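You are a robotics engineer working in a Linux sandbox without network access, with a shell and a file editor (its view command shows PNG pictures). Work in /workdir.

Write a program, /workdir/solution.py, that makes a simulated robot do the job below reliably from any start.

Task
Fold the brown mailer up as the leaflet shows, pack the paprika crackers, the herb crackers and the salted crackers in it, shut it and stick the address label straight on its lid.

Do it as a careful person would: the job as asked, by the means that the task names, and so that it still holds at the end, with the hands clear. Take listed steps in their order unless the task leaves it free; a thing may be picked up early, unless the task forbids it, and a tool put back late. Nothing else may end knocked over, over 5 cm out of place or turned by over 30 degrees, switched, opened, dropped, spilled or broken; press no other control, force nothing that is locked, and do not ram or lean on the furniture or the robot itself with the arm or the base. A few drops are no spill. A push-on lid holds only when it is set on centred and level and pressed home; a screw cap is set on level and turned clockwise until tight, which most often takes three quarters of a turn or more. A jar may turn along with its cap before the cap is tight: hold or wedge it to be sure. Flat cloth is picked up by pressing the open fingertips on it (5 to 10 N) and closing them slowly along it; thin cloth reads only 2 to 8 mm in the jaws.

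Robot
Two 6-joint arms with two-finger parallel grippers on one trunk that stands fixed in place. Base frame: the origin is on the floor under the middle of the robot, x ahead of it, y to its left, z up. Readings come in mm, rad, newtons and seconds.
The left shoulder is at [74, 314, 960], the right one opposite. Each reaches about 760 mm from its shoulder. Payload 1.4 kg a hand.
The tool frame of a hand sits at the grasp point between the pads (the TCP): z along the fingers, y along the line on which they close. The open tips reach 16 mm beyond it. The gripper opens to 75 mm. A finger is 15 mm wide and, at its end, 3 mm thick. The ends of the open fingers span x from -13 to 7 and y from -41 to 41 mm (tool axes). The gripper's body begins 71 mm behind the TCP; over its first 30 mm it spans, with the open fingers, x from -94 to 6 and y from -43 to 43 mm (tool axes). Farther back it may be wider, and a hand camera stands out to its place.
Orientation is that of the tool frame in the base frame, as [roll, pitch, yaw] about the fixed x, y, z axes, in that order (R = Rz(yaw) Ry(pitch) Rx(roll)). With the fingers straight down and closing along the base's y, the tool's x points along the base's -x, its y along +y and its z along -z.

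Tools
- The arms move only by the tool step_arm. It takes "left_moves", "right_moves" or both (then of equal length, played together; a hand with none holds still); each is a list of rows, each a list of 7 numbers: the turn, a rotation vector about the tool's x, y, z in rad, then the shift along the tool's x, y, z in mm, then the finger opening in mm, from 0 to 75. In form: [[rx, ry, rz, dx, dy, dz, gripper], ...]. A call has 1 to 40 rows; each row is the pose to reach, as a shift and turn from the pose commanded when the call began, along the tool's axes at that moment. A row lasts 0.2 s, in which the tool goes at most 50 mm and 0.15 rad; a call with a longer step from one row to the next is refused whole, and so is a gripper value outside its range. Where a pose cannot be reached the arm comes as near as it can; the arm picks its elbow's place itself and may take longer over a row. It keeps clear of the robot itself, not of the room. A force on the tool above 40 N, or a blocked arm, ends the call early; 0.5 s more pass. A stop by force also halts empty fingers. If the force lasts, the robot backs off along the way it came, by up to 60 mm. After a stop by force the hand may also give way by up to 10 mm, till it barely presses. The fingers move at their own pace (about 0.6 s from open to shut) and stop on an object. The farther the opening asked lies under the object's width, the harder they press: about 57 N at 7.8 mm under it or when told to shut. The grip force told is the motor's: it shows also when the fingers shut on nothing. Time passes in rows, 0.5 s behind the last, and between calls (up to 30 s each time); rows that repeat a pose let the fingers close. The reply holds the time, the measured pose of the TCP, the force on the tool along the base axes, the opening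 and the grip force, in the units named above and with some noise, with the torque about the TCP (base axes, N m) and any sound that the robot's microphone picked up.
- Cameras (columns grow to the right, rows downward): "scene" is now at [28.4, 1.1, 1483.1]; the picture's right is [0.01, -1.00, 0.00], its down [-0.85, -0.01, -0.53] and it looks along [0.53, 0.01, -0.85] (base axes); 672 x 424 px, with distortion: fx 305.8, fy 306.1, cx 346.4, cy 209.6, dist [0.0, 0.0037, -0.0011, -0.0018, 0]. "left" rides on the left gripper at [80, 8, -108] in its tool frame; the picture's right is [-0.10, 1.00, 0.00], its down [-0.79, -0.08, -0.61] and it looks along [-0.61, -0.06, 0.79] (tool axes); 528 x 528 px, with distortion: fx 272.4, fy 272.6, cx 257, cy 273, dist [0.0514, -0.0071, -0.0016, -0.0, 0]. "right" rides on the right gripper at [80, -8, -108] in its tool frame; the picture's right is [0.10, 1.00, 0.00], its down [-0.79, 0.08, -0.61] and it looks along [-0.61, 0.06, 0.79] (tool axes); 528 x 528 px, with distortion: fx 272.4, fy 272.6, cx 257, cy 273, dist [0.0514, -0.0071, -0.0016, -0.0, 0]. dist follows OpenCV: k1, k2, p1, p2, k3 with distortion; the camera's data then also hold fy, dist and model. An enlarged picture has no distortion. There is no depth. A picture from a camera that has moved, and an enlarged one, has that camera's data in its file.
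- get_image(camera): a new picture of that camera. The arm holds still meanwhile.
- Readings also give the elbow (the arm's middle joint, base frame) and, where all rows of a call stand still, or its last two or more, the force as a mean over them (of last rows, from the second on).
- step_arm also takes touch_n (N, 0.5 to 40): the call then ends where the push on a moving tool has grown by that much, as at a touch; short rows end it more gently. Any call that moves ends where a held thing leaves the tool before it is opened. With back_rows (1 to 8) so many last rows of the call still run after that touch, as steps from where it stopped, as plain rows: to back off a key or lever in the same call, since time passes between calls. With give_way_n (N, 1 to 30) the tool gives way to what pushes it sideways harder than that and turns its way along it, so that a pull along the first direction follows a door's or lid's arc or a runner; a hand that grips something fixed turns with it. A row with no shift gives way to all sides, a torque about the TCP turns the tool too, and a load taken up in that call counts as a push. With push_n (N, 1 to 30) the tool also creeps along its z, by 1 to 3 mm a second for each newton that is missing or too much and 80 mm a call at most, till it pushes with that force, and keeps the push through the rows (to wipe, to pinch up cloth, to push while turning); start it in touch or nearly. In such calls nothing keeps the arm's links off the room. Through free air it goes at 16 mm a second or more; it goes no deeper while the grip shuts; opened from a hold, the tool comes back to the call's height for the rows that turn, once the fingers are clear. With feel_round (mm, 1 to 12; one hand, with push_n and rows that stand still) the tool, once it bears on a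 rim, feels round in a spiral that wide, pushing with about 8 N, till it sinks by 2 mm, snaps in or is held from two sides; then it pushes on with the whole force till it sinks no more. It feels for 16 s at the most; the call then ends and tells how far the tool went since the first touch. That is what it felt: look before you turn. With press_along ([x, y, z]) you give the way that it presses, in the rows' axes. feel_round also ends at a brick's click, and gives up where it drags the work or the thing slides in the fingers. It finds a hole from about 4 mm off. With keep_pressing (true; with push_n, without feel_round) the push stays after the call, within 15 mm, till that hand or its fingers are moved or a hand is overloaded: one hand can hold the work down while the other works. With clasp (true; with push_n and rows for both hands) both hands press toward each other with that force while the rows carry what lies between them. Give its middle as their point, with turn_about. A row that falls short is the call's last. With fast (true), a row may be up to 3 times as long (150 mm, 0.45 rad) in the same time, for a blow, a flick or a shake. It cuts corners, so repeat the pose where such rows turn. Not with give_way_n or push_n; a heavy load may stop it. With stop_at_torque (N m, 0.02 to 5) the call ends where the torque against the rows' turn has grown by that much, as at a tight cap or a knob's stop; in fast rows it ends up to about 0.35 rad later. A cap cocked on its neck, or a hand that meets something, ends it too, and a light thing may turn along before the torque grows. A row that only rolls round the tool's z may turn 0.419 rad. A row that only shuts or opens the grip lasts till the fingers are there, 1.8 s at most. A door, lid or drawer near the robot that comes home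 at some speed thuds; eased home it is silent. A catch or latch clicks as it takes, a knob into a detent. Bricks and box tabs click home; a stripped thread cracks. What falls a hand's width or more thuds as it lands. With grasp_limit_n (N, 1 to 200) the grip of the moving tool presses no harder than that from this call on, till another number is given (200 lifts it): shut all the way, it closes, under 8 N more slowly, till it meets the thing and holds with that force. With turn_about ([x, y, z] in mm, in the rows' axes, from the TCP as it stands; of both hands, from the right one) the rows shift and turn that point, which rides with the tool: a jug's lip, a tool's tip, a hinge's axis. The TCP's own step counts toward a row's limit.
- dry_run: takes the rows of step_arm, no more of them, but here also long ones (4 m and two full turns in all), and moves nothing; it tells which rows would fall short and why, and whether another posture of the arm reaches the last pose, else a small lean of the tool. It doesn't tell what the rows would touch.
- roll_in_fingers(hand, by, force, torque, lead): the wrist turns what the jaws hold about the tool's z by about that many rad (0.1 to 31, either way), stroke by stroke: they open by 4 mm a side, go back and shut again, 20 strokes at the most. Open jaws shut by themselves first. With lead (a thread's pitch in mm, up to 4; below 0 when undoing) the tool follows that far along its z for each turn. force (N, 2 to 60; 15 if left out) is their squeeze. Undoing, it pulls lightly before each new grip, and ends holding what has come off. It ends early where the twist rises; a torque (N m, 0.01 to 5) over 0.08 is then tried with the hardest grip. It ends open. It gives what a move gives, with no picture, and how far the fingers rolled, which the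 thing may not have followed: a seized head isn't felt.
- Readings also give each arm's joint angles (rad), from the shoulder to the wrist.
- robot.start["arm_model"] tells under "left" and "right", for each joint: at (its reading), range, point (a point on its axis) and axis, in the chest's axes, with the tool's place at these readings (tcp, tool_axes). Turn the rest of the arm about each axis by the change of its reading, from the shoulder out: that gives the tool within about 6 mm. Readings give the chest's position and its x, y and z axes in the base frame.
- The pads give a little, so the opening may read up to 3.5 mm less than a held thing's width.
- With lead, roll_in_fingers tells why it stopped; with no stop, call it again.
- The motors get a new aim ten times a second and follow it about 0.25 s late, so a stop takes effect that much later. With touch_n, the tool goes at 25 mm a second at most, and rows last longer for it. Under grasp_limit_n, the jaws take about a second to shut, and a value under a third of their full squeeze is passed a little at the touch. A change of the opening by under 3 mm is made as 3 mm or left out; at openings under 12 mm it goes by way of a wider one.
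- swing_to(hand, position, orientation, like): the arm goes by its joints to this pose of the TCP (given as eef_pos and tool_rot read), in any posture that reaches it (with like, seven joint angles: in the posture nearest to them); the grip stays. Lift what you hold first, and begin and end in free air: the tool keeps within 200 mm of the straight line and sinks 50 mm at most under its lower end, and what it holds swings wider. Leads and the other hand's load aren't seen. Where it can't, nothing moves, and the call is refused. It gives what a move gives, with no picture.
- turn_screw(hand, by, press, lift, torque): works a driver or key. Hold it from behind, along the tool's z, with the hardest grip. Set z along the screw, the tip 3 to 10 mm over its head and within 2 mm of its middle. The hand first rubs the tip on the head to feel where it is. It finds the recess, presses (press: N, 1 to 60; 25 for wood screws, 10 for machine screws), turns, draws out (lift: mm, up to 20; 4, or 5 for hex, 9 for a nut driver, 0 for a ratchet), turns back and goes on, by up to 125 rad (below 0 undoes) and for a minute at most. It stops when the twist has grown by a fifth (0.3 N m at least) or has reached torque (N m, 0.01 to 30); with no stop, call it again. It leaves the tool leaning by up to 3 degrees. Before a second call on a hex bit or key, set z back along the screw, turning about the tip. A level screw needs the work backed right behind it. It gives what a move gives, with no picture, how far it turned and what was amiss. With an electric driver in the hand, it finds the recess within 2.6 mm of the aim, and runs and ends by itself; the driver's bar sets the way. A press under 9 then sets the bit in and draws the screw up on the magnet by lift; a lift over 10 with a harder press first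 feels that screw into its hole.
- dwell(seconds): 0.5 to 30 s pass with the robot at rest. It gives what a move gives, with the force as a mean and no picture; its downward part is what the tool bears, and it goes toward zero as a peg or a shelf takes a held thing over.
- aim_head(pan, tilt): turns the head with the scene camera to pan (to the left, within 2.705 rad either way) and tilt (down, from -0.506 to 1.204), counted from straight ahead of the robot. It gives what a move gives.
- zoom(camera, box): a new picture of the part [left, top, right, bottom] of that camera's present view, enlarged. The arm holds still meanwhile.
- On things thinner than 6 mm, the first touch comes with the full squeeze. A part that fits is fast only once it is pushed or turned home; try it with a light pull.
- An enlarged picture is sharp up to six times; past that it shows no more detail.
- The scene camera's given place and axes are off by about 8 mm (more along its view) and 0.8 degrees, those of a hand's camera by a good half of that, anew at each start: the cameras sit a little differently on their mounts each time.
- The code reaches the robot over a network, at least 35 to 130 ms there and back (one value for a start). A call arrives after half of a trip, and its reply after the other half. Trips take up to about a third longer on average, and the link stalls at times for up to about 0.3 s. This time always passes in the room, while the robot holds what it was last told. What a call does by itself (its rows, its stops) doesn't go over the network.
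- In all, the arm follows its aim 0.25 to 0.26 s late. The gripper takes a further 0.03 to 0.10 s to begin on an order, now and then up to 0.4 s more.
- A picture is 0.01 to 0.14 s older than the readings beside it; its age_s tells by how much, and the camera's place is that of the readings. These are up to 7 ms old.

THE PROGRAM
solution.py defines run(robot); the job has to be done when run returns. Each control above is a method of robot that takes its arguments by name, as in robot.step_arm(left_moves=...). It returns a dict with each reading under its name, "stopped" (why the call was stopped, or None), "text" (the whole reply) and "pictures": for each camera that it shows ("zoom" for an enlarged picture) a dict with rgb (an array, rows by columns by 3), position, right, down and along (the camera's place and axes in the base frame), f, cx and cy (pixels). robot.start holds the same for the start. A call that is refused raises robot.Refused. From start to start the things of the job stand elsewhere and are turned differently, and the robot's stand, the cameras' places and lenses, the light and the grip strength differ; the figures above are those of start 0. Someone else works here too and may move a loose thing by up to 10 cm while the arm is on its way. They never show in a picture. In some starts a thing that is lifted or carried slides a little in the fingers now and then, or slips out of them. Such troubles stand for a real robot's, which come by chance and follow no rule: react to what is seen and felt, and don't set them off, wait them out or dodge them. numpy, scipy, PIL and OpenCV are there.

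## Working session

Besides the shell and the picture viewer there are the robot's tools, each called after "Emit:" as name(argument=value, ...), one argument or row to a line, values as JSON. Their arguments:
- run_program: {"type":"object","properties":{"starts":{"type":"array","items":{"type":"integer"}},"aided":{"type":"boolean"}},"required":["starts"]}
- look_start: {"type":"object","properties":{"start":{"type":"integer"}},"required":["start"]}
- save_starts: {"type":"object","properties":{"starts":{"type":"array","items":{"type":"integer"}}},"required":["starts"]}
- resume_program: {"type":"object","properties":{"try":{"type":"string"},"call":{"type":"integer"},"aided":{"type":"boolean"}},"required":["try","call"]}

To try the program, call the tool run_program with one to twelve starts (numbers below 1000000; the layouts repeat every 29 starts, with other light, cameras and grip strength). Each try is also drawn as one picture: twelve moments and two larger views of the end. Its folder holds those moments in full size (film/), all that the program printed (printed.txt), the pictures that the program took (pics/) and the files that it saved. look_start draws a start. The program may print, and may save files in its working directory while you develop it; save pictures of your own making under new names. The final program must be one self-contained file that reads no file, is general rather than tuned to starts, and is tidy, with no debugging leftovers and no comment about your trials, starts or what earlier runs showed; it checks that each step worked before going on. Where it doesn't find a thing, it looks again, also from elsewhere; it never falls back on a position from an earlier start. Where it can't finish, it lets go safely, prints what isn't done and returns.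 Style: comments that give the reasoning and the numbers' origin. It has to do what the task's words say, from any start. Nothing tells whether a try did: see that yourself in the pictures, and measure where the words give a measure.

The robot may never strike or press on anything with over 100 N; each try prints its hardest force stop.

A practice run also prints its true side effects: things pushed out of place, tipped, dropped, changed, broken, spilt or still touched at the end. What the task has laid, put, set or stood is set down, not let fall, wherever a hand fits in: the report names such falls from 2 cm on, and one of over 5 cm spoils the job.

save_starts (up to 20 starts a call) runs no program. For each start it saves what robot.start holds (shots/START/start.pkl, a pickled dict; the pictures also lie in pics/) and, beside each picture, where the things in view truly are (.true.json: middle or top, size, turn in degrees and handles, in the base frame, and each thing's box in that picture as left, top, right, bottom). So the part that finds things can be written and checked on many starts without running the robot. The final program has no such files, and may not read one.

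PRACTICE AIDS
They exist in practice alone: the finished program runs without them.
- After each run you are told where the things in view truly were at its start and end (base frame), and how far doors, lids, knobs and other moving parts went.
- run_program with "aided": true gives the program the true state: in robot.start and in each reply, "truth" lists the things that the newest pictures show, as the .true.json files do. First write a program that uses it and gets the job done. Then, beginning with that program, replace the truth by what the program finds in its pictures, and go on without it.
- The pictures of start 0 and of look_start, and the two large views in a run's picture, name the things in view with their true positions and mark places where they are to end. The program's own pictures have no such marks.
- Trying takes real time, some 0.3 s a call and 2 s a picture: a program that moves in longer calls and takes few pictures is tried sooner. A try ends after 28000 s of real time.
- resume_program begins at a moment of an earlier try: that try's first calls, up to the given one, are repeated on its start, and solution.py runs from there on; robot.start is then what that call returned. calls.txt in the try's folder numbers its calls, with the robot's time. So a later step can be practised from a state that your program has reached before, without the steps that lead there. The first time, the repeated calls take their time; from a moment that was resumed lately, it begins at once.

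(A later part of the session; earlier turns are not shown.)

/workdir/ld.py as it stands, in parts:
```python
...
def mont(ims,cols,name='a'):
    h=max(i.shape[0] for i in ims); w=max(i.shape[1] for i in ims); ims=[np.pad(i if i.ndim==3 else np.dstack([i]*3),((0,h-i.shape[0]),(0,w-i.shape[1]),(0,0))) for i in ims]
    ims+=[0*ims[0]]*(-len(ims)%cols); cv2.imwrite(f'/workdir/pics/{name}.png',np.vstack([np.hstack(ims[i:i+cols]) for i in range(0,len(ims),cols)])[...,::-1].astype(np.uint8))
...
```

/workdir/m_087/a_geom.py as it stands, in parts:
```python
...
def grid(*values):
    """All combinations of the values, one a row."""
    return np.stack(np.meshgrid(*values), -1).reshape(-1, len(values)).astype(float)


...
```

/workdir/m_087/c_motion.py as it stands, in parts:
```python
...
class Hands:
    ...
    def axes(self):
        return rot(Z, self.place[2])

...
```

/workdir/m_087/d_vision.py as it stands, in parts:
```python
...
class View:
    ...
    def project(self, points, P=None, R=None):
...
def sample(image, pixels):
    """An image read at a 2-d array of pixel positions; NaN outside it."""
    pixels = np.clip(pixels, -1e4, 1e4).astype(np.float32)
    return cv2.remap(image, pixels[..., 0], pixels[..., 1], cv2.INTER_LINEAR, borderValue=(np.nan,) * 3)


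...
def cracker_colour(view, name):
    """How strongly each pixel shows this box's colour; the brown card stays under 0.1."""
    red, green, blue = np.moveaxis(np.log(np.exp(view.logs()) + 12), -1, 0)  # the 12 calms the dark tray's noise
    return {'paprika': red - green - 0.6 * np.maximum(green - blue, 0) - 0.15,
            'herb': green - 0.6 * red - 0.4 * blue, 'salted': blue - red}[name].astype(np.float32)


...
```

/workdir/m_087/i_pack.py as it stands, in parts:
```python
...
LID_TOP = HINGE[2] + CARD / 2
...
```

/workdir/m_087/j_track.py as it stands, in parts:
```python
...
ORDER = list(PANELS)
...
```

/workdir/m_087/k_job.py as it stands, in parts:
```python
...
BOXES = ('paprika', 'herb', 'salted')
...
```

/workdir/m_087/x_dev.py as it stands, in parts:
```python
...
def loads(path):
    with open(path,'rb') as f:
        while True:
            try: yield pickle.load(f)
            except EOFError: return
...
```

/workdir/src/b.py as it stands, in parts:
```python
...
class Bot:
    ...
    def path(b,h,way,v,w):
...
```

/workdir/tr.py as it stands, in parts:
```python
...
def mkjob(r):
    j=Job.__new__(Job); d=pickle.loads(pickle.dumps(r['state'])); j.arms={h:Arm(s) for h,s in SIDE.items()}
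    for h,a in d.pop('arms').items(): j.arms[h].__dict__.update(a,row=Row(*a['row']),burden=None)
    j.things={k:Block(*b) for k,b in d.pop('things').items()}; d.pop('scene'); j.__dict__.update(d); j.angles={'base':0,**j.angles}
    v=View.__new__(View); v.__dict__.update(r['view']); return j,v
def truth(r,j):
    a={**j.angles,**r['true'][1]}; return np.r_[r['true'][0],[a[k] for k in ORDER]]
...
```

```bash
cd /workdir && cat m/x_dev.py fake.py ed.py ld.py seg.sh mk.sh q7.py tr.py
```

```text
import pickle, sys, time, traceback, os
LOG=open('log.txt','w')
np.set_printoptions(precision=1,suppress=True,linewidth=200)
def log(*a): print(*a,file=LOG,flush=True)
NAMES={'front wall':'front','back wall':'back','lid':'lid','tuck flap':'tuck'}
for _h in SIDE: NAMES.update({f'{_h} {a}':f'{_h} {b}' for a,b in (('outer wall','outer'),('wall top','top'),('inner wall','inner'),('front ear','front ear'),('back ear','back ear'),('lid wing','wing'))})
def short(k): return ''.join(w[0] for w in k.split()) if ' ' in k else k[0].upper()
class Spy:
    def __init__(s,r): s.r=r; s.start=r.start; s.Refused=r.Refused; s.n=0; s.T={}; s.fresh={}; s.age={}; s.note(r.start)
    def note(s,rep):
        s.fresh={t['name']:t for t in rep.get('truth',[])}; s.T.update(s.fresh); s.age.update(dict.fromkeys(s.fresh,s.n))
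    def __getattr__(s,name):
        f=getattr(s.r,name)
        def call(**k):
            s.n+=1; rep=f(**k); s.note(rep); return rep
        return call
def where():
    f=[x.name for x in traceback.extract_stack() if x.name not in('bring_and','<lambda>','work','go','play','send','run','work_through','look','dev_work','<module>','call','where','main','look_afresh')]
    return '/'.join(f[-2:])
class DevJob(Job):
    gauge=None; shown=None; looks=0
    def true_state(s,T=None):
        T=s.robot.T if T is None else T; m=T.get('brown mailer'); pl=None
        if m and s.gauge is not None:
            t0,c0=s.gauge; p=np.array([*m['centre'][:2],m['yaw']+90.]); pl=np.r_[c0[:2]+rot(Z,c0[2]-t0[2])[:2,:2]@(p-t0)[:2],(p[2]+c0[2]-t0[2]+90)%180-90]
        return pl,{'base':float(m['tilt']) if m and m['tilt']>12 else 0.}|{NAMES[k[13:]]:float(t['now']) for k,t in T.items() if k[13:] in NAMES and 'now' in t}
    def changes(s):
        if s.gauge is None: return ''
        pl,a=s.true_state(); o=[]; s.shown=s.shown or {}
        for k,v in a.items():
            if abs(v-s.shown.get(k,0))>2.5: s.shown[k]=v; o.append('%s=%d'%(short(k),v))
        d=np.r_[((pl-s.place)[:2])@s.axes[:2,:2],pl[2]-s.place[2],s.robot.T['brown mailer']['tilt']]
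        if np.abs(d-s.shown.get('d',0)).max()>1.9: s.shown['d']=d; o.append('off(%d,%d,%d) tilt %d'%tuple(np.round(d)))
        for k,t in s.robot.T.items():
            if 'mailer' not in k and 'centre' in t:
                v=np.r_[t['centre'],t.get('yaw',0),t.get('tilt',0)]
                k=k+' '
                if k in s.shown and np.abs(v-s.shown[k]).max()>2.5:
                    m=s.robot.T['brown mailer']; l=rot(Z,m['yaw']+90).T@(v[:3]-[*m['centre'][:2],740]); o.append('%s(%d,%d,%d|%d,%d)'%(k.split()[0][:5],*l,(v[3]-m['yaw']+180)%180-90,v[4])); s.shown[k]=v
                s.shown.setdefault(k,v)
        return ' '.join(o)
    def send(s,rows,options):
        hs=list(rows); n=len(rows[hs[0]]); h0=len(s.heard)
        try: return super().send(rows,options)
        finally:
            o=[]
            for h in hs:
                w=s.waypoint(h,s.true_joints(h),0); a=s.aim(h); F=s.axes.T@s.reply[h+'_ft_force']
                o.append('%s(%d,%d,%d) e(%d,%d,%d) F(%d,%d,%d) w%.1f'%(h[0].upper(),*np.round(a.P),*np.round(w.P-a.P),*np.round(F),s.width(h)))
            if s.gauge is not None: log('%d %.0fs %s x%d'%(s.robot.n,s.reply['time'],where(),n),*o,s.changes(),s.heard[h0:],'STOP '+s.reply['stopped'][:90] if s.reply['stopped'] else '',*[k for k in s.reply if 'out of reach' in k])
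    def carry(s,hand,place,way=None): log('carry',hand,s.place,'->',np.array(place)); super().carry(hand,place,way)
    def survey(s):
        key='/workdir/cache/%d_%d_%d.pkl'%tuple(np.round(s.robot.start['left_eef_pos'])+np.round(s.robot.start['right_eef_pos']))
        key=key.replace('.pkl','_%d.pkl'%int(s.robot.start['pictures']['scene']['f']*10))
        if CFG.get('cache') and os.path.exists(key):
            for hand in sorted(SIDE, key=lambda hand: -SIDE[hand] * s.reply[hand + '_eef_pos'][1]): s.swing(hand,park_joints(SIDE[hand]))
            s.robot.aim_head(pan=0,tilt=HEAD_TILT); rows={h:a.row for h,a in s.arms.items()}; rep=s.reply
            s.restore(pickle.load(open(key,'rb'))); s.reply=rep; s.overview()
            for h,a in s.arms.items(): a.rest_at(rows[h].command,75)
            s.lead=choose_lead(s)
        else:
            super().survey(); pickle.dump(s.state(),open('survey.pkl','wb')); open('key.txt','w').write(key)
        m=s.robot.T.get('brown mailer')
        if m: s.gauge=np.array([*m['centre'][:2],m['yaw']+90.]),s.place.copy(); log('gauge',*s.gauge,'table',s.table_z,s.edge_x,{k:b.centre for k,b in s.things.items()})
    def state(s):
        d={k:v for k,v in s.__dict__.items() if k not in('robot','arms','reply','things','scene')}
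        d['arms']={h:{k:(tuple(v) if k=='row' else v) for k,v in a.__dict__.items()} for h,a in s.arms.items()}
        for a in d['arms'].values(): a['burden']=tuple(a['burden']) if a['burden'] else None
        d['things']={k:tuple(b) for k,b in s.things.items()}; d['reply']={k:v for k,v in s.reply.items() if k not in('pictures','truth')}
        d['scene']=dict(s.scene.__dict__,rgb=None) if s.scene else None
        return pickle.loads(pickle.dumps(d))
    def restore(s,d):
        d=pickle.loads(pickle.dumps(d))
        for h,a in d.pop('arms').items(): s.arms[h].__dict__.update(a,row=Row(*a['row']),burden=Burden(*a['burden']) if a['burden'] else None)
        s.things={k:Block(*b) for k,b in d.pop('things').items()}; sc=d.pop('scene'); s.scene=View.__new__(View); s.scene.__dict__.update(sc); s.__dict__.update(d); s.angles={'base':0,**s.angles}
    def zoom_on(s,*a,**k):
        v=super().zoom_on(*a,**k); s.zooms=None; DevJob.last=v; return v
    def record(s,kind,before,view,**more):
        with open('data.pkl','ab') as f: pickle.dump(dict(kind=kind,n=s.robot.n,where=where(),state=before,view=dict(view.__dict__),true=s.true_state(),fresh=s.true_state(s.robot.fresh),T=dict(s.robot.T),age=dict(s.robot.age),**more),f)
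    def hand_view(s,hand):
        v=super().hand_view(hand); s.record('hand',s.state(),v,hand=hand); return v
    def label_in_jaws(s,hand):
        p=super().label_in_jaws(hand); s.record('low',s.state(),DevJob.last); log(s.robot.n,'INJAWS',p); return p
    def sight_of(s,*a):
        x=super().sight_of(*a); s.sights=getattr(s,'sights',0)+1; f=x.share_seen
        def share(st): s.share=f(st); s.seen=st; return s.share
        x.share_seen=share; return x
    def stays_put(s):
        x=super().stays_put(); s.record('stays',s.state(),DevJob.last); log(s.robot.n,'STAYS',where(),x,s.seen[:3]-s.place,'%.2f'%s.share); return x
    def find_box(s,name,packed=False):
        b=super().find_box(name,packed); t=[t for k,t in s.robot.T.items() if k.startswith(name)]; s.record('box',s.state(),DevJob.last,name=name)
        log(s.robot.n,'BOX',name,packed,None if b is None else np.r_[(b[:3]-s.origin)@s.axes,b[3]-s.place[2]],'err',None if b is None or not t else np.r_[b[:2]-t[0]['centre'][:2],(b[3]-t[0]['yaw']+90)%180-90]); return b
    def find_label_on_lid(s):
        p=super().find_label_on_lid(); s.record('label',s.state(),DevJob.last); log(s.robot.n,'LABEL',None if p is None else np.r_[((p-s.place)@s.axes)[:2],p[2]-s.place[2]]); return p
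    def look(s,*doubtful):
        before=s.state()
        if CFG.get('truth'):
            s.zoom_on(s.card()@s.axes.T+s.origin,35); pl,a=s.true_state()[0],s.true_state({k:t for k,t in s.robot.T.items() if s.robot.age.get(k,0)>=s.robot.n-(2 if NAMES.get(k[13:]) in doubtful else 0)})[1]; s.record('look',before,DevJob.last,doubtful=doubtful)
            log(s.robot.n,'LOOK',where(),'place err',pl-s.place,' '.join('%s %d>%d'%(short(k),s.angles[k],v) for k,v in a.items() if abs(v-s.angles[k])>5),'unseen',*[short(k) for k in s.angles if k not in a])
            s.place=pl; s.angles.update(a)
        else:
            c=time.process_time(); s.sights=0
            try: super().look(*doubtful)
            finally:
                s.record('look',before,DevJob.last,doubtful=doubtful,got=(s.place.copy(),dict(s.angles))); pl,a=s.true_state()
                if pl is not None: log(s.robot.n,'LOOK',where(),'%.1fs sh%.2f'%(time.process_time()-c,s.share),'WIDE'*(s.sights>1),'moved',s.place-before['place'],'err',s.place-pl,' '.join('%s %d>%d(%d)'%(short(k),before['angles'][k],s.angles[k],v) for k,v in a.items() if abs(v-s.angles[k])>4 or k in doubtful))
                else: log(s.robot.n,'LOOK',where(),'moved',s.place-before['place'],' '.join('%s %d>%d'%(short(k),before['angles'][k],v) for k,v in s.angles.items() if abs(v-before['angles'][k])>5 or k in doubtful))
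    def steps(s):
        out=super().steps()
        def wrap(name,work,done):
            def dev_work(job):
                log('=====',name,'call',job.robot.n,'t %.0f'%job.reply['time'],'wall %.0f'%(time.time()-T0),job.place)
                with open('check.pkl','ab') as f: pickle.dump((job.robot.n,name,job.state(),dict(job.robot.T)),f)
                if name==CFG.get('until') or time.time()-T0>CFG.get('wall',1e9): raise Quit(name)
                try: work(job)
                except Trouble as t:
                    log('TROUBLE',name,t); job.troubles=getattr(job,'troubles',0)+1
                    if job.eyes: job.record('trouble',job.state(),job.zoom_on(job.card()@job.axes.T+job.origin,90))
                    if job.troubles>CFG.get('troubles',99): raise Quit(f'{name}: {t}')
                    raise
            return name,dev_work,done
        return [wrap(*x) for x in out]
class Quit(Exception): pass
def loads(path):
    with open(path,'rb') as f:
        while True:
            try: yield pickle.load(f)
            except EOFError: return
def run(robot):
    global T0,JOB; T0=time.time(); spy=Spy(robot); JOB=job=DevJob(spy)
    for folder,call in CFG.get('resume',()):
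        for n,name,d,T in loads(f'/workdir/runs/{folder}/check.pkl'):
            if n==call and abs(d['reply']['time']-robot.start.get('time',d['reply']['time']))<CFG.get('dt',3) and job.eyes is None: job.restore(d); spy.n=n; spy.T=dict(T,**spy.T); log('resumed',folder,n,name,robot.start.get('time'),d['reply']['time'])
    try: work_through(job,CFG.get('tries',4)); print('left:',[x[0] for x in job.steps()[job.progress:]][:1],'t %.0f wall %.0f'%(job.reply['time'],time.time()-T0))
    except Quit as q: print('quit at',q,'t %.0f wall %.0f'%(job.reply['time'],time.time()-T0))
    except Exception: log(traceback.format_exc()); print(traceback.format_exc()[-400:])

_best=best_place
def best_place(job,work,places=None):
    c=time.process_time(); x=_best(job,work,places)
    if x[1]>60: log('  cost %.0f'%x[1],x[0],'%.1fs'%(time.process_time()-c))
    return x


def sabotage(name,tag,when=lambda job:True):
    f=globals()[name]
    def g(job,*a,**k):
        f(job,*a,**k)
        if isinstance(job,Job) and CFG.get('sab') and tag not in job.__dict__.setdefault('sabbed',[]) and when(job,*a):
            mine=CFG['sab'][int(abs(job.robot.start['left_eef_pos'][0])*10)%len(CFG['sab'])]
            if tag in mine: job.sabbed.append(tag); log('SABOTAGE',tag); raise Trouble('sabotage '+tag)
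    globals()[name]=g
sabotage('fold_inner_down','r1',lambda job,h:not job.rolled)
sabotage('fold_inner_down','r2',lambda job,h:len(job.rolled)==1)
sabotage('twist_flap','w',lambda job,h,flap,*a:flap=='right wing')
sabotage('leave_lid','t',lambda job,h:True)
exec(open('ld.py').read())
import json,traceback
EDGE=dict(zip(range(15),[335,285,335,285,285,285,335,285,235,335,235,285,285,335,335]))
LAB=[(492,-350,-90),(424,-404,-94),(420,-218,-96),(426,-414,-91),(426,-313,-87),(442,-450,-90),(455,-264,-96),(401,-464,-95),(392,-450,-90),(443,-384,-73),(378,-371,-82),(411,-412,-89),(386,-326,-77),(481,-458,-88),(422,-237,-91)]
BL=[(451,-2,13),(408,-48,-3),(477,116,8),(434,-57,4),(426,41,-11),(450,-120,0),(477,101,15),(409,-101,22),(393,-52,4),(451,20,-8),(350,-6,4),(387,-7,13),(426,37,7),(455,-81,-6),(468,118,5)]
class R0:
    Refused=KeyError
    def __init__(s,k): s.start=pickle.load(open(f'shots/{k}/start.pkl','rb'))
_cheap=cheapest
class Fake(Job):
    def setup(s,k):
        T=json.load(open(glob.glob(f'shots/{k}/pics/*scene*.true.json')[0])); T=T if isinstance(T,list) else T.get('things',T)
        s.bx={t['name'].split()[0]:np.array([*t['centre'][:2],744,t['yaw']]) for t in T if 'crackers' in t['name']}
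        s.place=np.array(BL[k],float); s.edge_x=EDGE[k]; s.lab=np.array(LAB[k])+[0,0,90.]; s.eyes=True; s.t=0; s.out=[]; s.mm=0; s.progress=1
        d=s.bx['salted']-s.bx['paprika']; s.things['tray']=Block(np.r_[s.bx['herb'][:2],751],rot(Z,np.degrees(np.arctan2(d[1],d[0]))),TRAY/2); s.locate_feeder(s.lab)
        s.things['leaflet']=Block(np.array([(s.card()@s.axes.T+s.origin)[:,0].max()+145,s.place[1],890]),np.eye(3),np.array([100,240,150]))
        for h,a in s.arms.items(): a.rest_at(park_joints(a.side),75)
        s.lead=choose_lead(s)
    def look(s,*d): s.t+=.7
    def expect_grip(s,*a): s.heard+='click'
    def expect_at(s,*a): pass
    def stays_put(s): return True
    def label_in_jaws(s,h): return np.zeros(3)
    def width(s,h): return 9
    def overview(s): pass
    def locate_tray(s): pass
    def check_packed(s): pass
    def find_label_on_lid(s): s.ll=getattr(s,'ll',0)+1; return s.place if s.ll>1 else None
    def find_box(s,n): return s.bx[n]
    def find_box_below(s,n,b): return b
    def find_label(s): return s.lab
    def carry(s,*a): super().carry(*a); s.out.append('->(%d,%d,%d)'%tuple(s.place))
    def joints_for(s,h,w):
        try: q=super().joints_for(h,w)
        except Trouble: s.note('REACH',0); return s.arms[h].row.q
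        e=np.degrees(norm(log_rot(s.arms[h].pose(q)[1]@(s.axes@w.R).T)))
        if e>3: s.note('limit',-e)
        return q
    def note(s,what,v):
        f=[x.name for x in traceback.extract_stack() if x.filename[-10:] in('g_walls.py','h_sides.py','/i_pack.py') and x.name not in('take','let_go','bring','bring_and','<lambda>','bear','work')]
        k=what+'@'+(f[-1] if f else '?'); s.worst[k]=min(s.worst.get(k,99),v)
    def send(s,rows,opt):
        s.heard+='click'; n=len(next(iter(rows.values()))); s.t+=.2*n+.6; B={}
        for h,a in s.arms.items():
            r=rows.get(h,[a.row]*n); B[h]=a.balls(np.array([x.q for x in r]),[x.opening for x in r]); a.row=r[-1]
            if h in rows:
                for k,bl in dict(s.things,trunk=TRUNK).items():
                    g=(block_gap(B[h],bl)-RADII).min()
                    if g<(15 if k=='trunk' else 4) and not (k=='tray' and len(s.rolled)==2) : s.note(k,g)
                g=(np.where(NEAR_TIP,99,block_gap(B[h],Block(np.array([s.edge_x+400,0,700]),np.eye(3),np.array([400,900,40]))))-RADII).min()
                if g<3: s.note('table',g)
        g=arms_gap(B['left'],B['right']).min()
        if g<3: s.note('arms',g)
        for h,r in rows.items():
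            g=(block_gap(arm_balls(SIDE[h],np.array([x.command for x in r]),[x.opening for x in r]),TRUNK)-RADII).min()
            if g<14: s.note('GUARD',g)
        s.reply=dict(s.reply,stopped=None); return n
_pull=pull_closer
def pull_closer(job,box): _pull(job,box); box[0]-=np.clip(box[0]-535,40,130)-14; job.out.append('PULL')
def cheapest(job,r,p):
    x=_cheap(job,r,p); job.cost=x[1]; return x
_bp=best_place
def best_place(job,work,places=None):
    x=_bp(job,work,places)
    if x[1]>60 or os.environ.get("ALL"):
        r=Rehearsal(job); work(r); pl=x[0]; A=rot(Z,pl[2]); O=np.r_[pl[:2],740]; o=[]; BB={}
        for h in SIDE:
            idx=[i for i,m in enumerate(r.moments) if h in m]; W=[r.moments[i][h] for i in idx]
            if not W: continue
            q,room=job.arms[h].solve(O+np.array([w.P for w in W])@A.T,A@np.array([w.R for w in W])); i=room.argmin(); m=np.minimum(q[i]-LOWEST,HIGHEST-q[i])
            if room[i]<.2: o.append('%s:j%s=%.2f@%d/%d'%(h[0],m.argmin() if m.min()<=room[i]+1e-6 else 'E',room[i],idx[i],len(r.moments)))
            B=job.arms[h].balls(q,[w.opening for w in W]); BB[h]=dict(zip(idx,B))
            for k,bl in dict(job.things,trunk=TRUNK).items():
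                g=(block_gap(B,bl)-RADII).min(1)
                if g.min()<14: o.append('%s:%s=%d@%d'%(h[0],k,g.min(),idx[g.argmin()]))
        if len(BB)==2:
            g={i:arms_gap(BB['left'][i],BB['right'][i]) for i in BB['left'] if i in BB['right']}
            if g and min(g.values())<5: o.append('arms=%d@%d'%(min(g.values()),min(g,key=g.get)))
        for ang in (job.angles,r.angles):
          for k,bl in job.things.items():
            g=block_gap(card_points(ang)@A.T+O,bl).min()
            if g<10: o.append('card:%s=%d'%(k,g))
        job.out.append('[%d %s]'%(x[1],' '.join(dict.fromkeys(o))))
    return x
for k in (range(15) if len(sys.argv)<2 else map(int,sys.argv[1:])):
    j=Fake(R0(k)); j.setup(k); print('== layout',k,BL[k],'edge',EDGE[k],'label',LAB[k]); c0=time.process_time()
    for it in range(int(os.environ.get("N",22))):
        if j.progress>=len(j.steps()): break
        name,work,_=j.steps()[j.progress]; j.worst={}; j.out=[]; t=j.t; c=time.process_time(); work(j); j.progress+=bool(j.steps()[j.progress][2])
        if j.out or j.worst: print('  %-12s %3ds+%2d'%(' '.join(w[:5] for w in name.split() if w!='the')[:16],j.t-t,time.process_time()-c),*j.out,*['%s=%d'%x for x in j.worst.items()])
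    print('  total %d s + cpu %d'%(j.t,time.process_time()-c0))
def sub(f,a,b):
    s=open(f).read(); assert s.count(a)==1,(f,a,s.count(a)); open(f,'w').write(s.replace(a,b))
def between(f,a,b,new):
    s=open(f).read(); i=s.index(a); j=s.index(b,i) if b else len(s); open(f,'w').write(s[:i]+new+s[j:])
A,B,C,V,E,F,G,H,I,J,K,D=['m/'+n+'.py' for n in 'a_geom b_mailer c_motion d_vision e_calib f_plan g_walls h_sides i_pack j_track k_job x_dev'.split()]
import pickle,glob,time,sys,os
for f in sorted(glob.glob('/workdir/m/[a-w]_*.py')): exec(compile(open(f).read(),f,'exec'))
np.set_printoptions(precision=1,suppress=True,linewidth=190)
STARTS=[0,1,2,3,4,5,6,7,8,10,13,14]
def cal(s): return pickle.load(open(f'/workdir/runs/079_start{s}/cal.pkl','rb'))
def pic(o): return list(o['reply']['pictures'].values())[0]
def mont(ims,cols,name='a'):
    h=max(i.shape[0] for i in ims); w=max(i.shape[1] for i in ims); ims=[np.pad(i if i.ndim==3 else np.dstack([i]*3),((0,h-i.shape[0]),(0,w-i.shape[1]),(0,0))) for i in ims]
    ims+=[0*ims[0]]*(-len(ims)%cols); cv2.imwrite(f'/workdir/pics/{name}.png',np.vstack([np.hstack(ims[i:i+cols]) for i in range(0,len(ims),cols)])[...,::-1].astype(np.uint8))
def loads(path):
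    with open(path,'rb') as f:
        while True:
            try: yield pickle.load(f)
            except EOFError: return
# seg.sh folder from-pattern [lines]
awk -v p="$2" -v n=${3:-30} 'index($0,p)&&!f{f=1} f&&c++<n' runs/$1/log.txt | cut -c1-230
# usage: bash mk.sh "dict(...)"  -> dev build; no argument -> final build
cd /workdir
if [ -z "$1" ]; then cat m/[a-w]_*.py > solution.py; else (cat m/[a-w]_*.py; echo "CFG=$1"; cat m/x_dev.py) > solution.py; fi
python3 -c "exec(open('solution.py').read())" && wc -l solution.py
exec(open('tr.py').read())
ims=[]
for f in sorted(glob.glob('runs/08[57]_start*')):
    if not os.path.exists(f+'/data.pkl'): continue
    for r in loads(f+'/data.pkl'):
        if r['kind']=='look' and r['where'].endswith('/shut'):
            j,v=mkjob(r); s=Sight(v,j); t=truth(r,j); b=belief(j); b[:3]=r['got'][0]
            li,ti=3+ORDER.index('lid'),3+ORDER.index('tuck'); out=[]; c=time.process_time()
            trust={n:12 if n in('lid','tuck') else 60 for n in j.loose_panels()}
            sts=[]
            for L,T in ((90,89),(52,30),(66,30),(78,20)):
                x=b.copy(); x[li],x[ti]=L,T; x=s.fit(x,trust); sts.append(x); out.append('(%d,%d: %d)'%(x[li],x[ti],s.scores(x[None])[0]))
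            print(f[5:],r['n'],'true',t[li].round(),t[ti].round(),*out,'%.1fs'%(time.process_time()-c))
            if t[li]<85: ims+=[draw(s,sts[0]),draw(s,sts[1])]
mont(ims,2)
exec(open('/workdir/ld.py').read())
class R0: Refused=KeyError
def mkjob(r):
    j=Job.__new__(Job); d=pickle.loads(pickle.dumps(r['state'])); j.arms={h:Arm(s) for h,s in SIDE.items()}
    for h,a in d.pop('arms').items(): j.arms[h].__dict__.update(a,row=Row(*a['row']),burden=None)
    j.things={k:Block(*b) for k,b in d.pop('things').items()}; d.pop('scene'); j.__dict__.update(d); j.angles={'base':0,**j.angles}
    v=View.__new__(View); v.__dict__.update(r['view']); return j,v
def truth(r,j):
    a={**j.angles,**r['true'][1]}; return np.r_[r['true'][0],[a[k] for k in ORDER]]
def belief(j): return np.r_[j.place,[j.angles[k] for k in ORDER]]
def draw(s,st,txt=''):
    im=s.view.rgb.copy(); im[np.isnan(s.card)]//=2; im=cv2.resize(im,None,fx=1,fy=1)
    p,out,th,ln,b=(v[0] for v in s.edges(st[None],slice(None)))
    for q,k,c in zip(p+out*(th*(b==0))[:,None],b,ON_CREASE):
        if k<2: cv2.circle(im,tuple(np.round(q*4).astype(int).tolist()),5,(255,0,0) if k==0 else (0,255,255) if c else (0,255,0),-1,cv2.LINE_AA,2)
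    cv2.putText(im,txt,(5,15),0,0.5,(0,0,255),2); return im
def short(k): return ''.join(w[0] for w in k.split()) if ' ' in k else k[0].upper() if k!='base' else 'P'
def recs(f): return [r for r in loads(f'/workdir/runs/{f}/data.pkl') if r['kind']=='look' and r['true'][0] is not None]
FULL={'front':'front wall','back':'back wall','lid':'lid','tuck':'tuck flap'}
for _h in SIDE: FULL.update({f'{_h} {b}':f'{_h} {a}' for a,b in (('outer wall','outer'),('wall top','top'),('inner wall','inner'),('front ear','front ear'),('back ear','back ear'),('lid wing','wing'))})
```

```bash
cd /workdir && sed -i "s|r\['where'\].endswith('/shut')|'shut' in r['where']|" q7.py && python3 - <<'E'
exec(open('tr.py').read())
for r in loads('runs/087_start64/data.pkl'):
    if r['n']>360: print(r['n'],r['kind'],r['where'],r.get('doubtful'))
E
timeout 500 python3 q7.py
```

```text
365 look fold_wing/record ()
368 trouble _run_code/record None
377 look recover/record ('front', 'back', 'lid', 'tuck', 'left front ear', 'left back ear', 'left outer', 'left top', 'left inner', 'left wing', 'right front ear', 'right back ear', 'right outer', 'right top', 'right inner', 'right wing')
379 stays stays_put/record None
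389 look shut/record ('lid',)
391 stays stays_put/record None
393 look approach/record ()
406 look shut/record ('lid',)
407 look put_label_on/record ()
408 label find_label_on_lid/record None
418 stays stays_put/record None
420 low label_in_jaws/record None
431 stays stays_put/record None
442 look put_label_on/record ()
443 trouble _run_code/record None
450 look recover/record ('front', 'back', 'lid', 'tuck', 'left front ear', 'left back ear', 'left outer', 'left top', 'left inner', 'left wing', 'right front ear', 'right back ear', 'right outer', 'right top', 'right inner', 'right wing')
455 look put_label_on/record ()
456 trouble _run_code/record None
085_start30 329 true 91.0 88.0 (92,84: 5048) (59,7: 5018) (59,7: 5018) (55,89: 5004) 10.6s
085_start37 337 true 91.0 88.0 (92,85: 4598) (54,33: 4530) (56,33: 4481) (71,18: 4226) 7.8s
085_start38 340 true 91.0 88.0 (91,84: 4434) (56,90: 4253) (56,90: 4249) (91,91: 4453) 9.9s
085_start39 332 true 91.0 88.0 (92,84: 5663) (57,26: 5564) (69,30: 5431) (72,18: 5461) 5.5s
085_start40 340 true 91.0 88.0 (92,84: 5359) (54,33: 5274) (54,33: 5273) (91,91: 5416) 10.8s
085_start41 339 true 92.0 88.0 (91,84: 4653) (91,98: 4668) (68,30: 4413) (71,18: 4428) 6.3s
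087_start59 333 true 91.0 88.0 (92,84: 4689) (58,25: 4606) (56,25: 4631) (71,18: 4433) 7.7s
087_start60 338 true 91.0 88.0 (92,84: 4736) (67,-10: 4718) (55,33: 4672) (91,90: 4767) 9.8s
087_start64 389 true 50.0 27.0 (55,100: 3817) (38,27: 3934) (38,27: 3935) (38,25: 3920) 11.3s
087_start64 406 true 53.0 27.0 (89,89: 3967) (53,29: 4099) (89,29: 4050) (89,20: 4055) 12.0s
087_start65 336 true 91.0 88.0 (91,84: 5756) (55,25: 5679) (66,102: 5792) (58,18: 5682) 10.2s
087_start67 422 true 91.0 88.0 (92,84: 5893) (56,86: 5835) (67,29: 5714) (60,95: 5821) 7.5s
087_start68 351 true 91.0 88.0 (92,84: 5439) (57,26: 5362) (57,26: 5357) (72,18: 5245) 8.0s
087_start69 333 true 91.0 88.0 (91,84: 5579) (55,30: 5487) (55,30: 5485) (58,17: 5507) 9.7s
087_start72 335 true 91.0 88.0 (92,84: 4645) (55,86: 4545) (67,103: 4613) (70,18: 4409) 8.4s
```

```bash
cd /workdir && bash seg.sh 087_start64 "===== fold the lid" 75
```

```text
===== fold the lid's flaps call 294 t 568 wall 1609 [440.9 107.8  -9.9]
295 570s _run_code/prepare_lid x1 L(-87,269,339) e(-2,-1,2) F(-1,0,-1) w30.2 off(-1,0,0) tilt 0  
296 LOOK prepare_lid/hold_lid 0.3s sh0.96  moved [-0.1 -0.   0. ] err [ 1.3 -0.1 -0.1] rw -1>-1(-1) L 0>0(0)
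297 574s approach/move x13 R(60,-145,153) e(0,2,-2) F(1,0,1) w36.0   
298 STAYS approach/stays_put True [-0.1 -0.   0. ] 0.96
299 577s hold_lid/take x9 R(60,-72,119) e(0,1,-3) F(-1,-2,0) w2.1 off(2,0,0) tilt 0 papri(2,3,12|-1,0) herb(4,-48,12|-2,0)  
300 578s prepare_lid/hold_lid x1 R(56,-72,119) e(1,1,-2) F(2,1,-1) w2.1 salte(7,49,12|-1,0)  
  cost 68 [420.  -22.2   0. ] 2.2s
carry right [440.8 107.8  -9.8] -> [420.  -22.2   0. ]
301 583s carry/carry x9 R(56,-72,119) e(-1,-2,-2) F(0,0,0) w2.1 off(-2,-1,0) tilt 0 papri(3,5,12|-2,0) herb(4,-48,12|-3,0) salte(7,50,12|-1,0)  
302 584s fold_lid_flaps/bear x4 R(56,-72,119) e(-1,-2,-4) F(0,0,5) w2.1   
303 LOOK prepare_lid/fold_lid_flaps 0.5s sh0.95  moved [-1.7 -1.  -0.3] err [ 0.1  0.  -0.6] lw -7>-7(-7) rw -1>-1(-1) T 0>0(0)
304 588s approach/move x14 L(56,79,239) e(0,0,0) F(0,0,0) w34.3   
305 591s twist_flap/take x7 L(56,42,199) e(1,-1,-1) F(-1,1,2) w2.0   
306 594s g/twist_flap x12 L(28,42,177) e(2,0,1) F(-1,0,2) w2.0 T=73  
307 596s g/twist_flap x6 L(37,42,191) e(1,1,0) F(-2,1,1) w2.0 T=41  
308 598s twist_flap/let_go x6 L(15,72,216) e(1,-2,2) F(1,0,-1) w24.0 T=35  
309 601s approach/move x11 L(66,159,146) e(3,0,-2) F(1,0,0) w34.0   
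310 603s twist_flap/take x7 L(60,110,121) e(1,0,2) F(0,1,0) w2.0   
311 608s g/twist_flap x20 L(33,85,121) e(1,0,1) F(-1,2,3) w2.0 lw=92 off(1,0,1) tilt 2  
312 610s g/twist_flap x6 L(38,101,121) e(2,2,2) F(-2,1,4) w2.0 lw=52  
313 612s twist_flap/let_go x6 L(6,126,141) e(1,1,4) F(1,0,0) w24.0 lw=45 off(1,0,1) tilt 0  
314 614s fold_lid_flaps/fold_wing x9 L(47,145,109) e(0,0,-1) F(-2,0,0) w36.0   
315 LOOK fold_lid_flaps/fold_wing 0.3s sh0.93  moved [ 1.2 -0.2  0.1] err [ 0.3 -0.2 -0.5] 
316 617s fold_lid_flaps/fold_wing x10 L(47,60,109) e(-5,-4,2) F(0,2,0) w36.1 lw=134  
317 619s fold_lid_flaps/fold_wing x5 L(57,60,109) e(-4,-2,2) F(-2,0,0) w5.9 lw=172 off(-3,0,1) tilt 0  
318 620s fold_lid_flaps/bear x4 L(57,60,109) e(-3,0,-1) F(-1,-1,6) w5.9   
319 623s fold_lid_flaps/let_go x7 R(58,-139,151) e(-1,0,-1) F(0,0,1) w30.1   
320 LOOK prepare_lid/fold_lid_flaps 0.3s sh0.96  moved [-2.5  0.2  1. ] err [-0.3 -0.  -0.5] rw 0>1(0)
321 625s approach/move x1 R(54,-159,146) e(-4,1,-2) F(1,0,0) w34.1 off(0,0,1) tilt 0  
322 627s twist_flap/take x7 R(56,-110,121) e(0,0,1) F(2,-1,1) w2.0 rw=2  
323 632s g/twist_flap x19 R(33,-85,121) e(0,-1,-1) F(-2,-1,2) w2.0 rw=92  
324 634s g/twist_flap x6 R(38,-101,121) e(1,-2,0) F(-2,-1,3) w2.0 rw=52  
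325 636s twist_flap/let_go x6 R(6,-126,141) e(1,-1,3) F(0,0,1) w24.0 rw=45  
SABOTAGE w
TROUBLE fold the lid's flaps sabotage w
327 636s recover/back_off x1 R(6,-126,141) e(1,-1,3) F(0,1,0) w24.0   
328 638s recover/back_off x3 R(6,-126,141) e(1,-1,3) F(2,0,-1) w24.0   
329 639s recover/back_off x4 R(-44,-164,172) e(1,0,2) F(0,0,0) w24.0 salte(7,49,12|-1,0)  
330 641s recover/move x8 R(-22,-364,339) e(1,-1,-4) F(0,0,1) w24.0   
331 644s g/leave_lid x8 L(50,150,109) e(-2,1,0) F(-2,0,1) w30.0 lw=103 off(3,-2,0) tilt 0 herb(5,-48,12|-2,0) salte(7,50,12|-1,0)  
332 648s recover/move x17 L(-10,411,339) e(0,1,1) F(-1,0,-1) w30.0   
333 LOOK _run_code/recover 0.4s sh0.95  moved [ 4.1 -2.  -0.6] err [ 0.8 -0.1 -0.1] rfe 90>90(89) F 89>89(89) ro 89>89(89) lfe 90>90(89) rt 90>90(92) ri 90>90(86) lo 90>90(89) rbe 90>90(89) li 89>89(88) lt 89>89(90) lbe 90>90(89) 
===== fold the lid's flaps call 333 t 648 wall 1872 [421.  -25.2   0.2]
334 649s _run_code/prepare_lid x1 L(-18,413,339) e(0,1,1) F(1,0,-1) w30.0 off(-1,0,0) tilt 0  
335 LOOK prepare_lid/hold_lid 0.3s sh0.93  moved [-0.1  0.  -0. ] err [ 0.7 -0.  -0.2] rw 46>46(45) L -1>-1(0) T 38>39(35)
336 LOOK hold_lid/take_front 0.3s sh0.94  moved [-0.2  0.1 -0. ] err [ 0.5  0.  -0.2] F 89>89(89) T 39>40(35)
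337 654s approach/move x16 L(-57,70,75) e(2,1,0) F(-1,0,1) w44.0   
338 STAYS approach/stays_put True [ 0.1 -0.6 -0.1] 0.96
339 657s take_front/take x7 L(-57,45,31) e(2,-1,0) F(0,0,0) w2.4 off(2,0,0) tilt 0 papri(3,5,12|-1,0)  
340 658s hold_lid/take_front x1 L(-59,45,31) e(0,-1,0) F(1,0,0) w2.4 off(-1,0,0) tilt 4 papri(3,5,16|-1,4) herb(4,-48,16|-2,4) salte(6,50,16|0,4)  
341 660s hold_lid/bear x6 L(-59,45,31) e(-3,1,-1) F(0,0,9) w2.4   
342 664s fold_wing/move x18 R(49,-156,122) e(0,-2,0) F(-1,0,0) w36.0 off(-2,2,1) tilt 4  
343 LOOK hold_lid/fold_wing 0.5s sh0.95  moved [-1.6  0.5  0.4] err [ 0.9 -1.4 -0.8] F 85>85(89)
344 667s hold_lid/fold_wing x10 R(49,-66,122) e(13,-13,-1) F(3,-6,1) w35.9 L=6 off(0,6,3) tilt 5 papri(2,4,16|-1,5) herb(3,-48,16|-2,5) salte(6,49,16|-1,5)  
345 669s hold_lid/fold_wing x5 R(58,-66,121) e(2,-5,-2) F(-1,0,-1) w0.0 L=1  
TROUBLE fold the lid's flaps the right hand has not got what it should hold
347 670s recover/back_off x1 R(58,-66,121) e(2,-5,-2) F(0,0,0) w0.0   
348 671s recover/back_off x3 R(58,-66,121) e(2,-5,-2) F(-2,0,0) w0.0   
349 672s recover/back_off x4 R(59,-129,151) e(-1,-3,-2) F(-1,1,0) w0.0 B=91  
350 676s recover/move x17 R(-23,-363,339) e(-1,-1,3) F(1,0,1) w0.0 off(0,6,2) tilt 3  
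351 677s recover/back_off x2 L(-57,45,31) e(-3,3,0) F(0,0,0) w2.4 herb(3,-48,16|-2,3)  
352 679s recover/back_off x3 L(-57,45,31) e(-3,2,1) F(1,-1,0) w26.4 off(-2,5,1) tilt 0 papri(3,4,12|-1,0) herb(5,-48,12|-2,0) salte(6,49,12|0,0)  
353 680s recover/back_off x4 L(-62,80,92) e(-1,0,2) F(1,-1,0) w26.4   
354 684s recover/move x14 L(-14,413,339) e(0,2,2) F(1,0,-1) w26.4   
355 LOOK _run_code/recover 0.4s sh0.97  moved [-0.8  5.3  1.1] err [ 1.1 -0.1  0.3] rfe 90>90(89) F 85>85(89) ro 89>89(89) lfe 90>90(89) rt 90>90(92) ri 90>90(86) lo 90>90(89) rbe 90>90(89) li 89>89(88) lt 89>89(90) lbe 90>90(89) 
===== fold the lid's flaps call 355 t 684 wall 2001 [418.3 -19.3   1.6]
356 685s _run_code/prepare_lid x1 L(-5,407,339) e(0,2,2) F(1,0,-1) w30.4 off(-1,0,0) tilt 0  
357 LOOK prepare_lid/hold_lid 0.3s sh0.97  moved [-0.4  0.1 -0. ] err [ 0.7 -0.   0.3] rw 44>44(45) L 0>0(0)
358 LOOK hold_lid/take_front 0.3s sh0.97  moved [-0.4  0.  -0. ] err [ 0.3 -0.   0.3] F 85>86(89)
359 690s approach/move x15 L(-61,70,75) e(-3,0,1) F(0,-1,1) w44.4   
360 STAYS approach/stays_put True [-0.1 -0.5 -0.1] 0.96
361 693s take_front/take x7 L(-58,45,31) e(-1,0,-2) F(-1,1,0) w2.2 off(-1,0,1) tilt 2 papri(3,3,14|-2,2) salte(8,48,15|-3,2)  
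362 694s hold_lid/take_front x1 L(-59,45,31) e(-2,0,-1) F(1,-1,-2) w2.2 off(-3,1,1) tilt 3 herb(4,-49,16|-3,3)  
363 696s hold_lid/bear x6 L(-59,45,31) e(-3,3,-3) F(2,-2,6) w2.2   
```

```bash
cd /workdir && cat > q8.py <<'E'
exec(open('tr.py').read())
ims=[]
for f in sorted(glob.glob('runs/08[57]_start*')):
    if not os.path.exists(f+'/data.pkl'): continue
    for r in loads(f+'/data.pkl'):
        if r['kind']=='look' and ('shut' in r['where'] or r['where'].startswith('prepare_lid')):
            j,v=mkjob(r); t=truth(r,j); j.place=r['got'][0]
            P=grid(np.arange(-50,51,2),np.arange(-85,86,2),LID_TOP)@j.axes.T+j.origin
            px=v.project(P[None])
            cs=[int(4*np.sum(sample(cracker_colour(v,n),px)>0.25)) for n in BOXES]
            print(f[5:],r['n'],r['where'][:6],'true',t[3+ORDER.index('lid')].round(),t[3+ORDER.index('tuck')].round(),cs)
            if 'shut' in r['where'] and ('64' in f or '60' in f or '30' in f): ims.append(v.rgb)
mont(ims,2)
E
python3 q8.py
```

```text
085_start30 314 prepar true 24.0 58.0 [1856, 1552, 1380]
085_start30 329 shut/r true 91.0 88.0 [0, 0, 0]
085_start37 322 prepar true 24.0 53.0 [1696, 1828, 1760]
085_start37 337 shut/r true 91.0 88.0 [0, 0, 0]
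085_start38 325 prepar true 24.0 53.0 [1868, 1768, 1464]
085_start38 340 shut/r true 91.0 88.0 [0, 0, 0]
085_start39 317 prepar true 24.0 52.0 [1780, 1600, 1500]
085_start39 332 shut/r true 91.0 88.0 [0, 0, 0]
085_start40 325 prepar true 24.0 58.0 [1600, 1756, 1052]
085_start40 340 shut/r true 91.0 88.0 [0, 0, 0]
085_start41 339 shut/r true 92.0 88.0 [0, 0, 0]
087_start59 319 prepar true 24.0 56.0 [1884, 1820, 1776]
087_start59 333 shut/r true 91.0 88.0 [0, 0, 0]
087_start60 326 prepar true 24.0 53.0 [1784, 1548, 1636]
087_start60 338 shut/r true 91.0 88.0 [0, 0, 0]
087_start64 389 shut/r true 50.0 27.0 [1096, 1176, 960]
087_start64 406 shut/r true 53.0 27.0 [0, 0, 0]
087_start65 324 prepar true 24.0 52.0 [1908, 1856, 1684]
087_start65 336 shut/r true 91.0 88.0 [0, 0, 0]
087_start67 408 prepar true 25.0 52.0 [1896, 1840, 1480]
087_start67 422 shut/r true 91.0 88.0 [0, 0, 0]
087_start68 339 prepar true 24.0 53.0 [1648, 1752, 1392]
087_start68 351 shut/r true 91.0 88.0 [0, 0, 0]
087_start69 321 prepar true 24.0 53.0 [1732, 1664, 1404]
087_start69 333 shut/r true 91.0 88.0 [0, 0, 0]
087_start72 323 prepar true 24.0 53.0 [1784, 1604, 1436]
087_start72 335 shut/r true 91.0 88.0 [0, 0, 0]
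```

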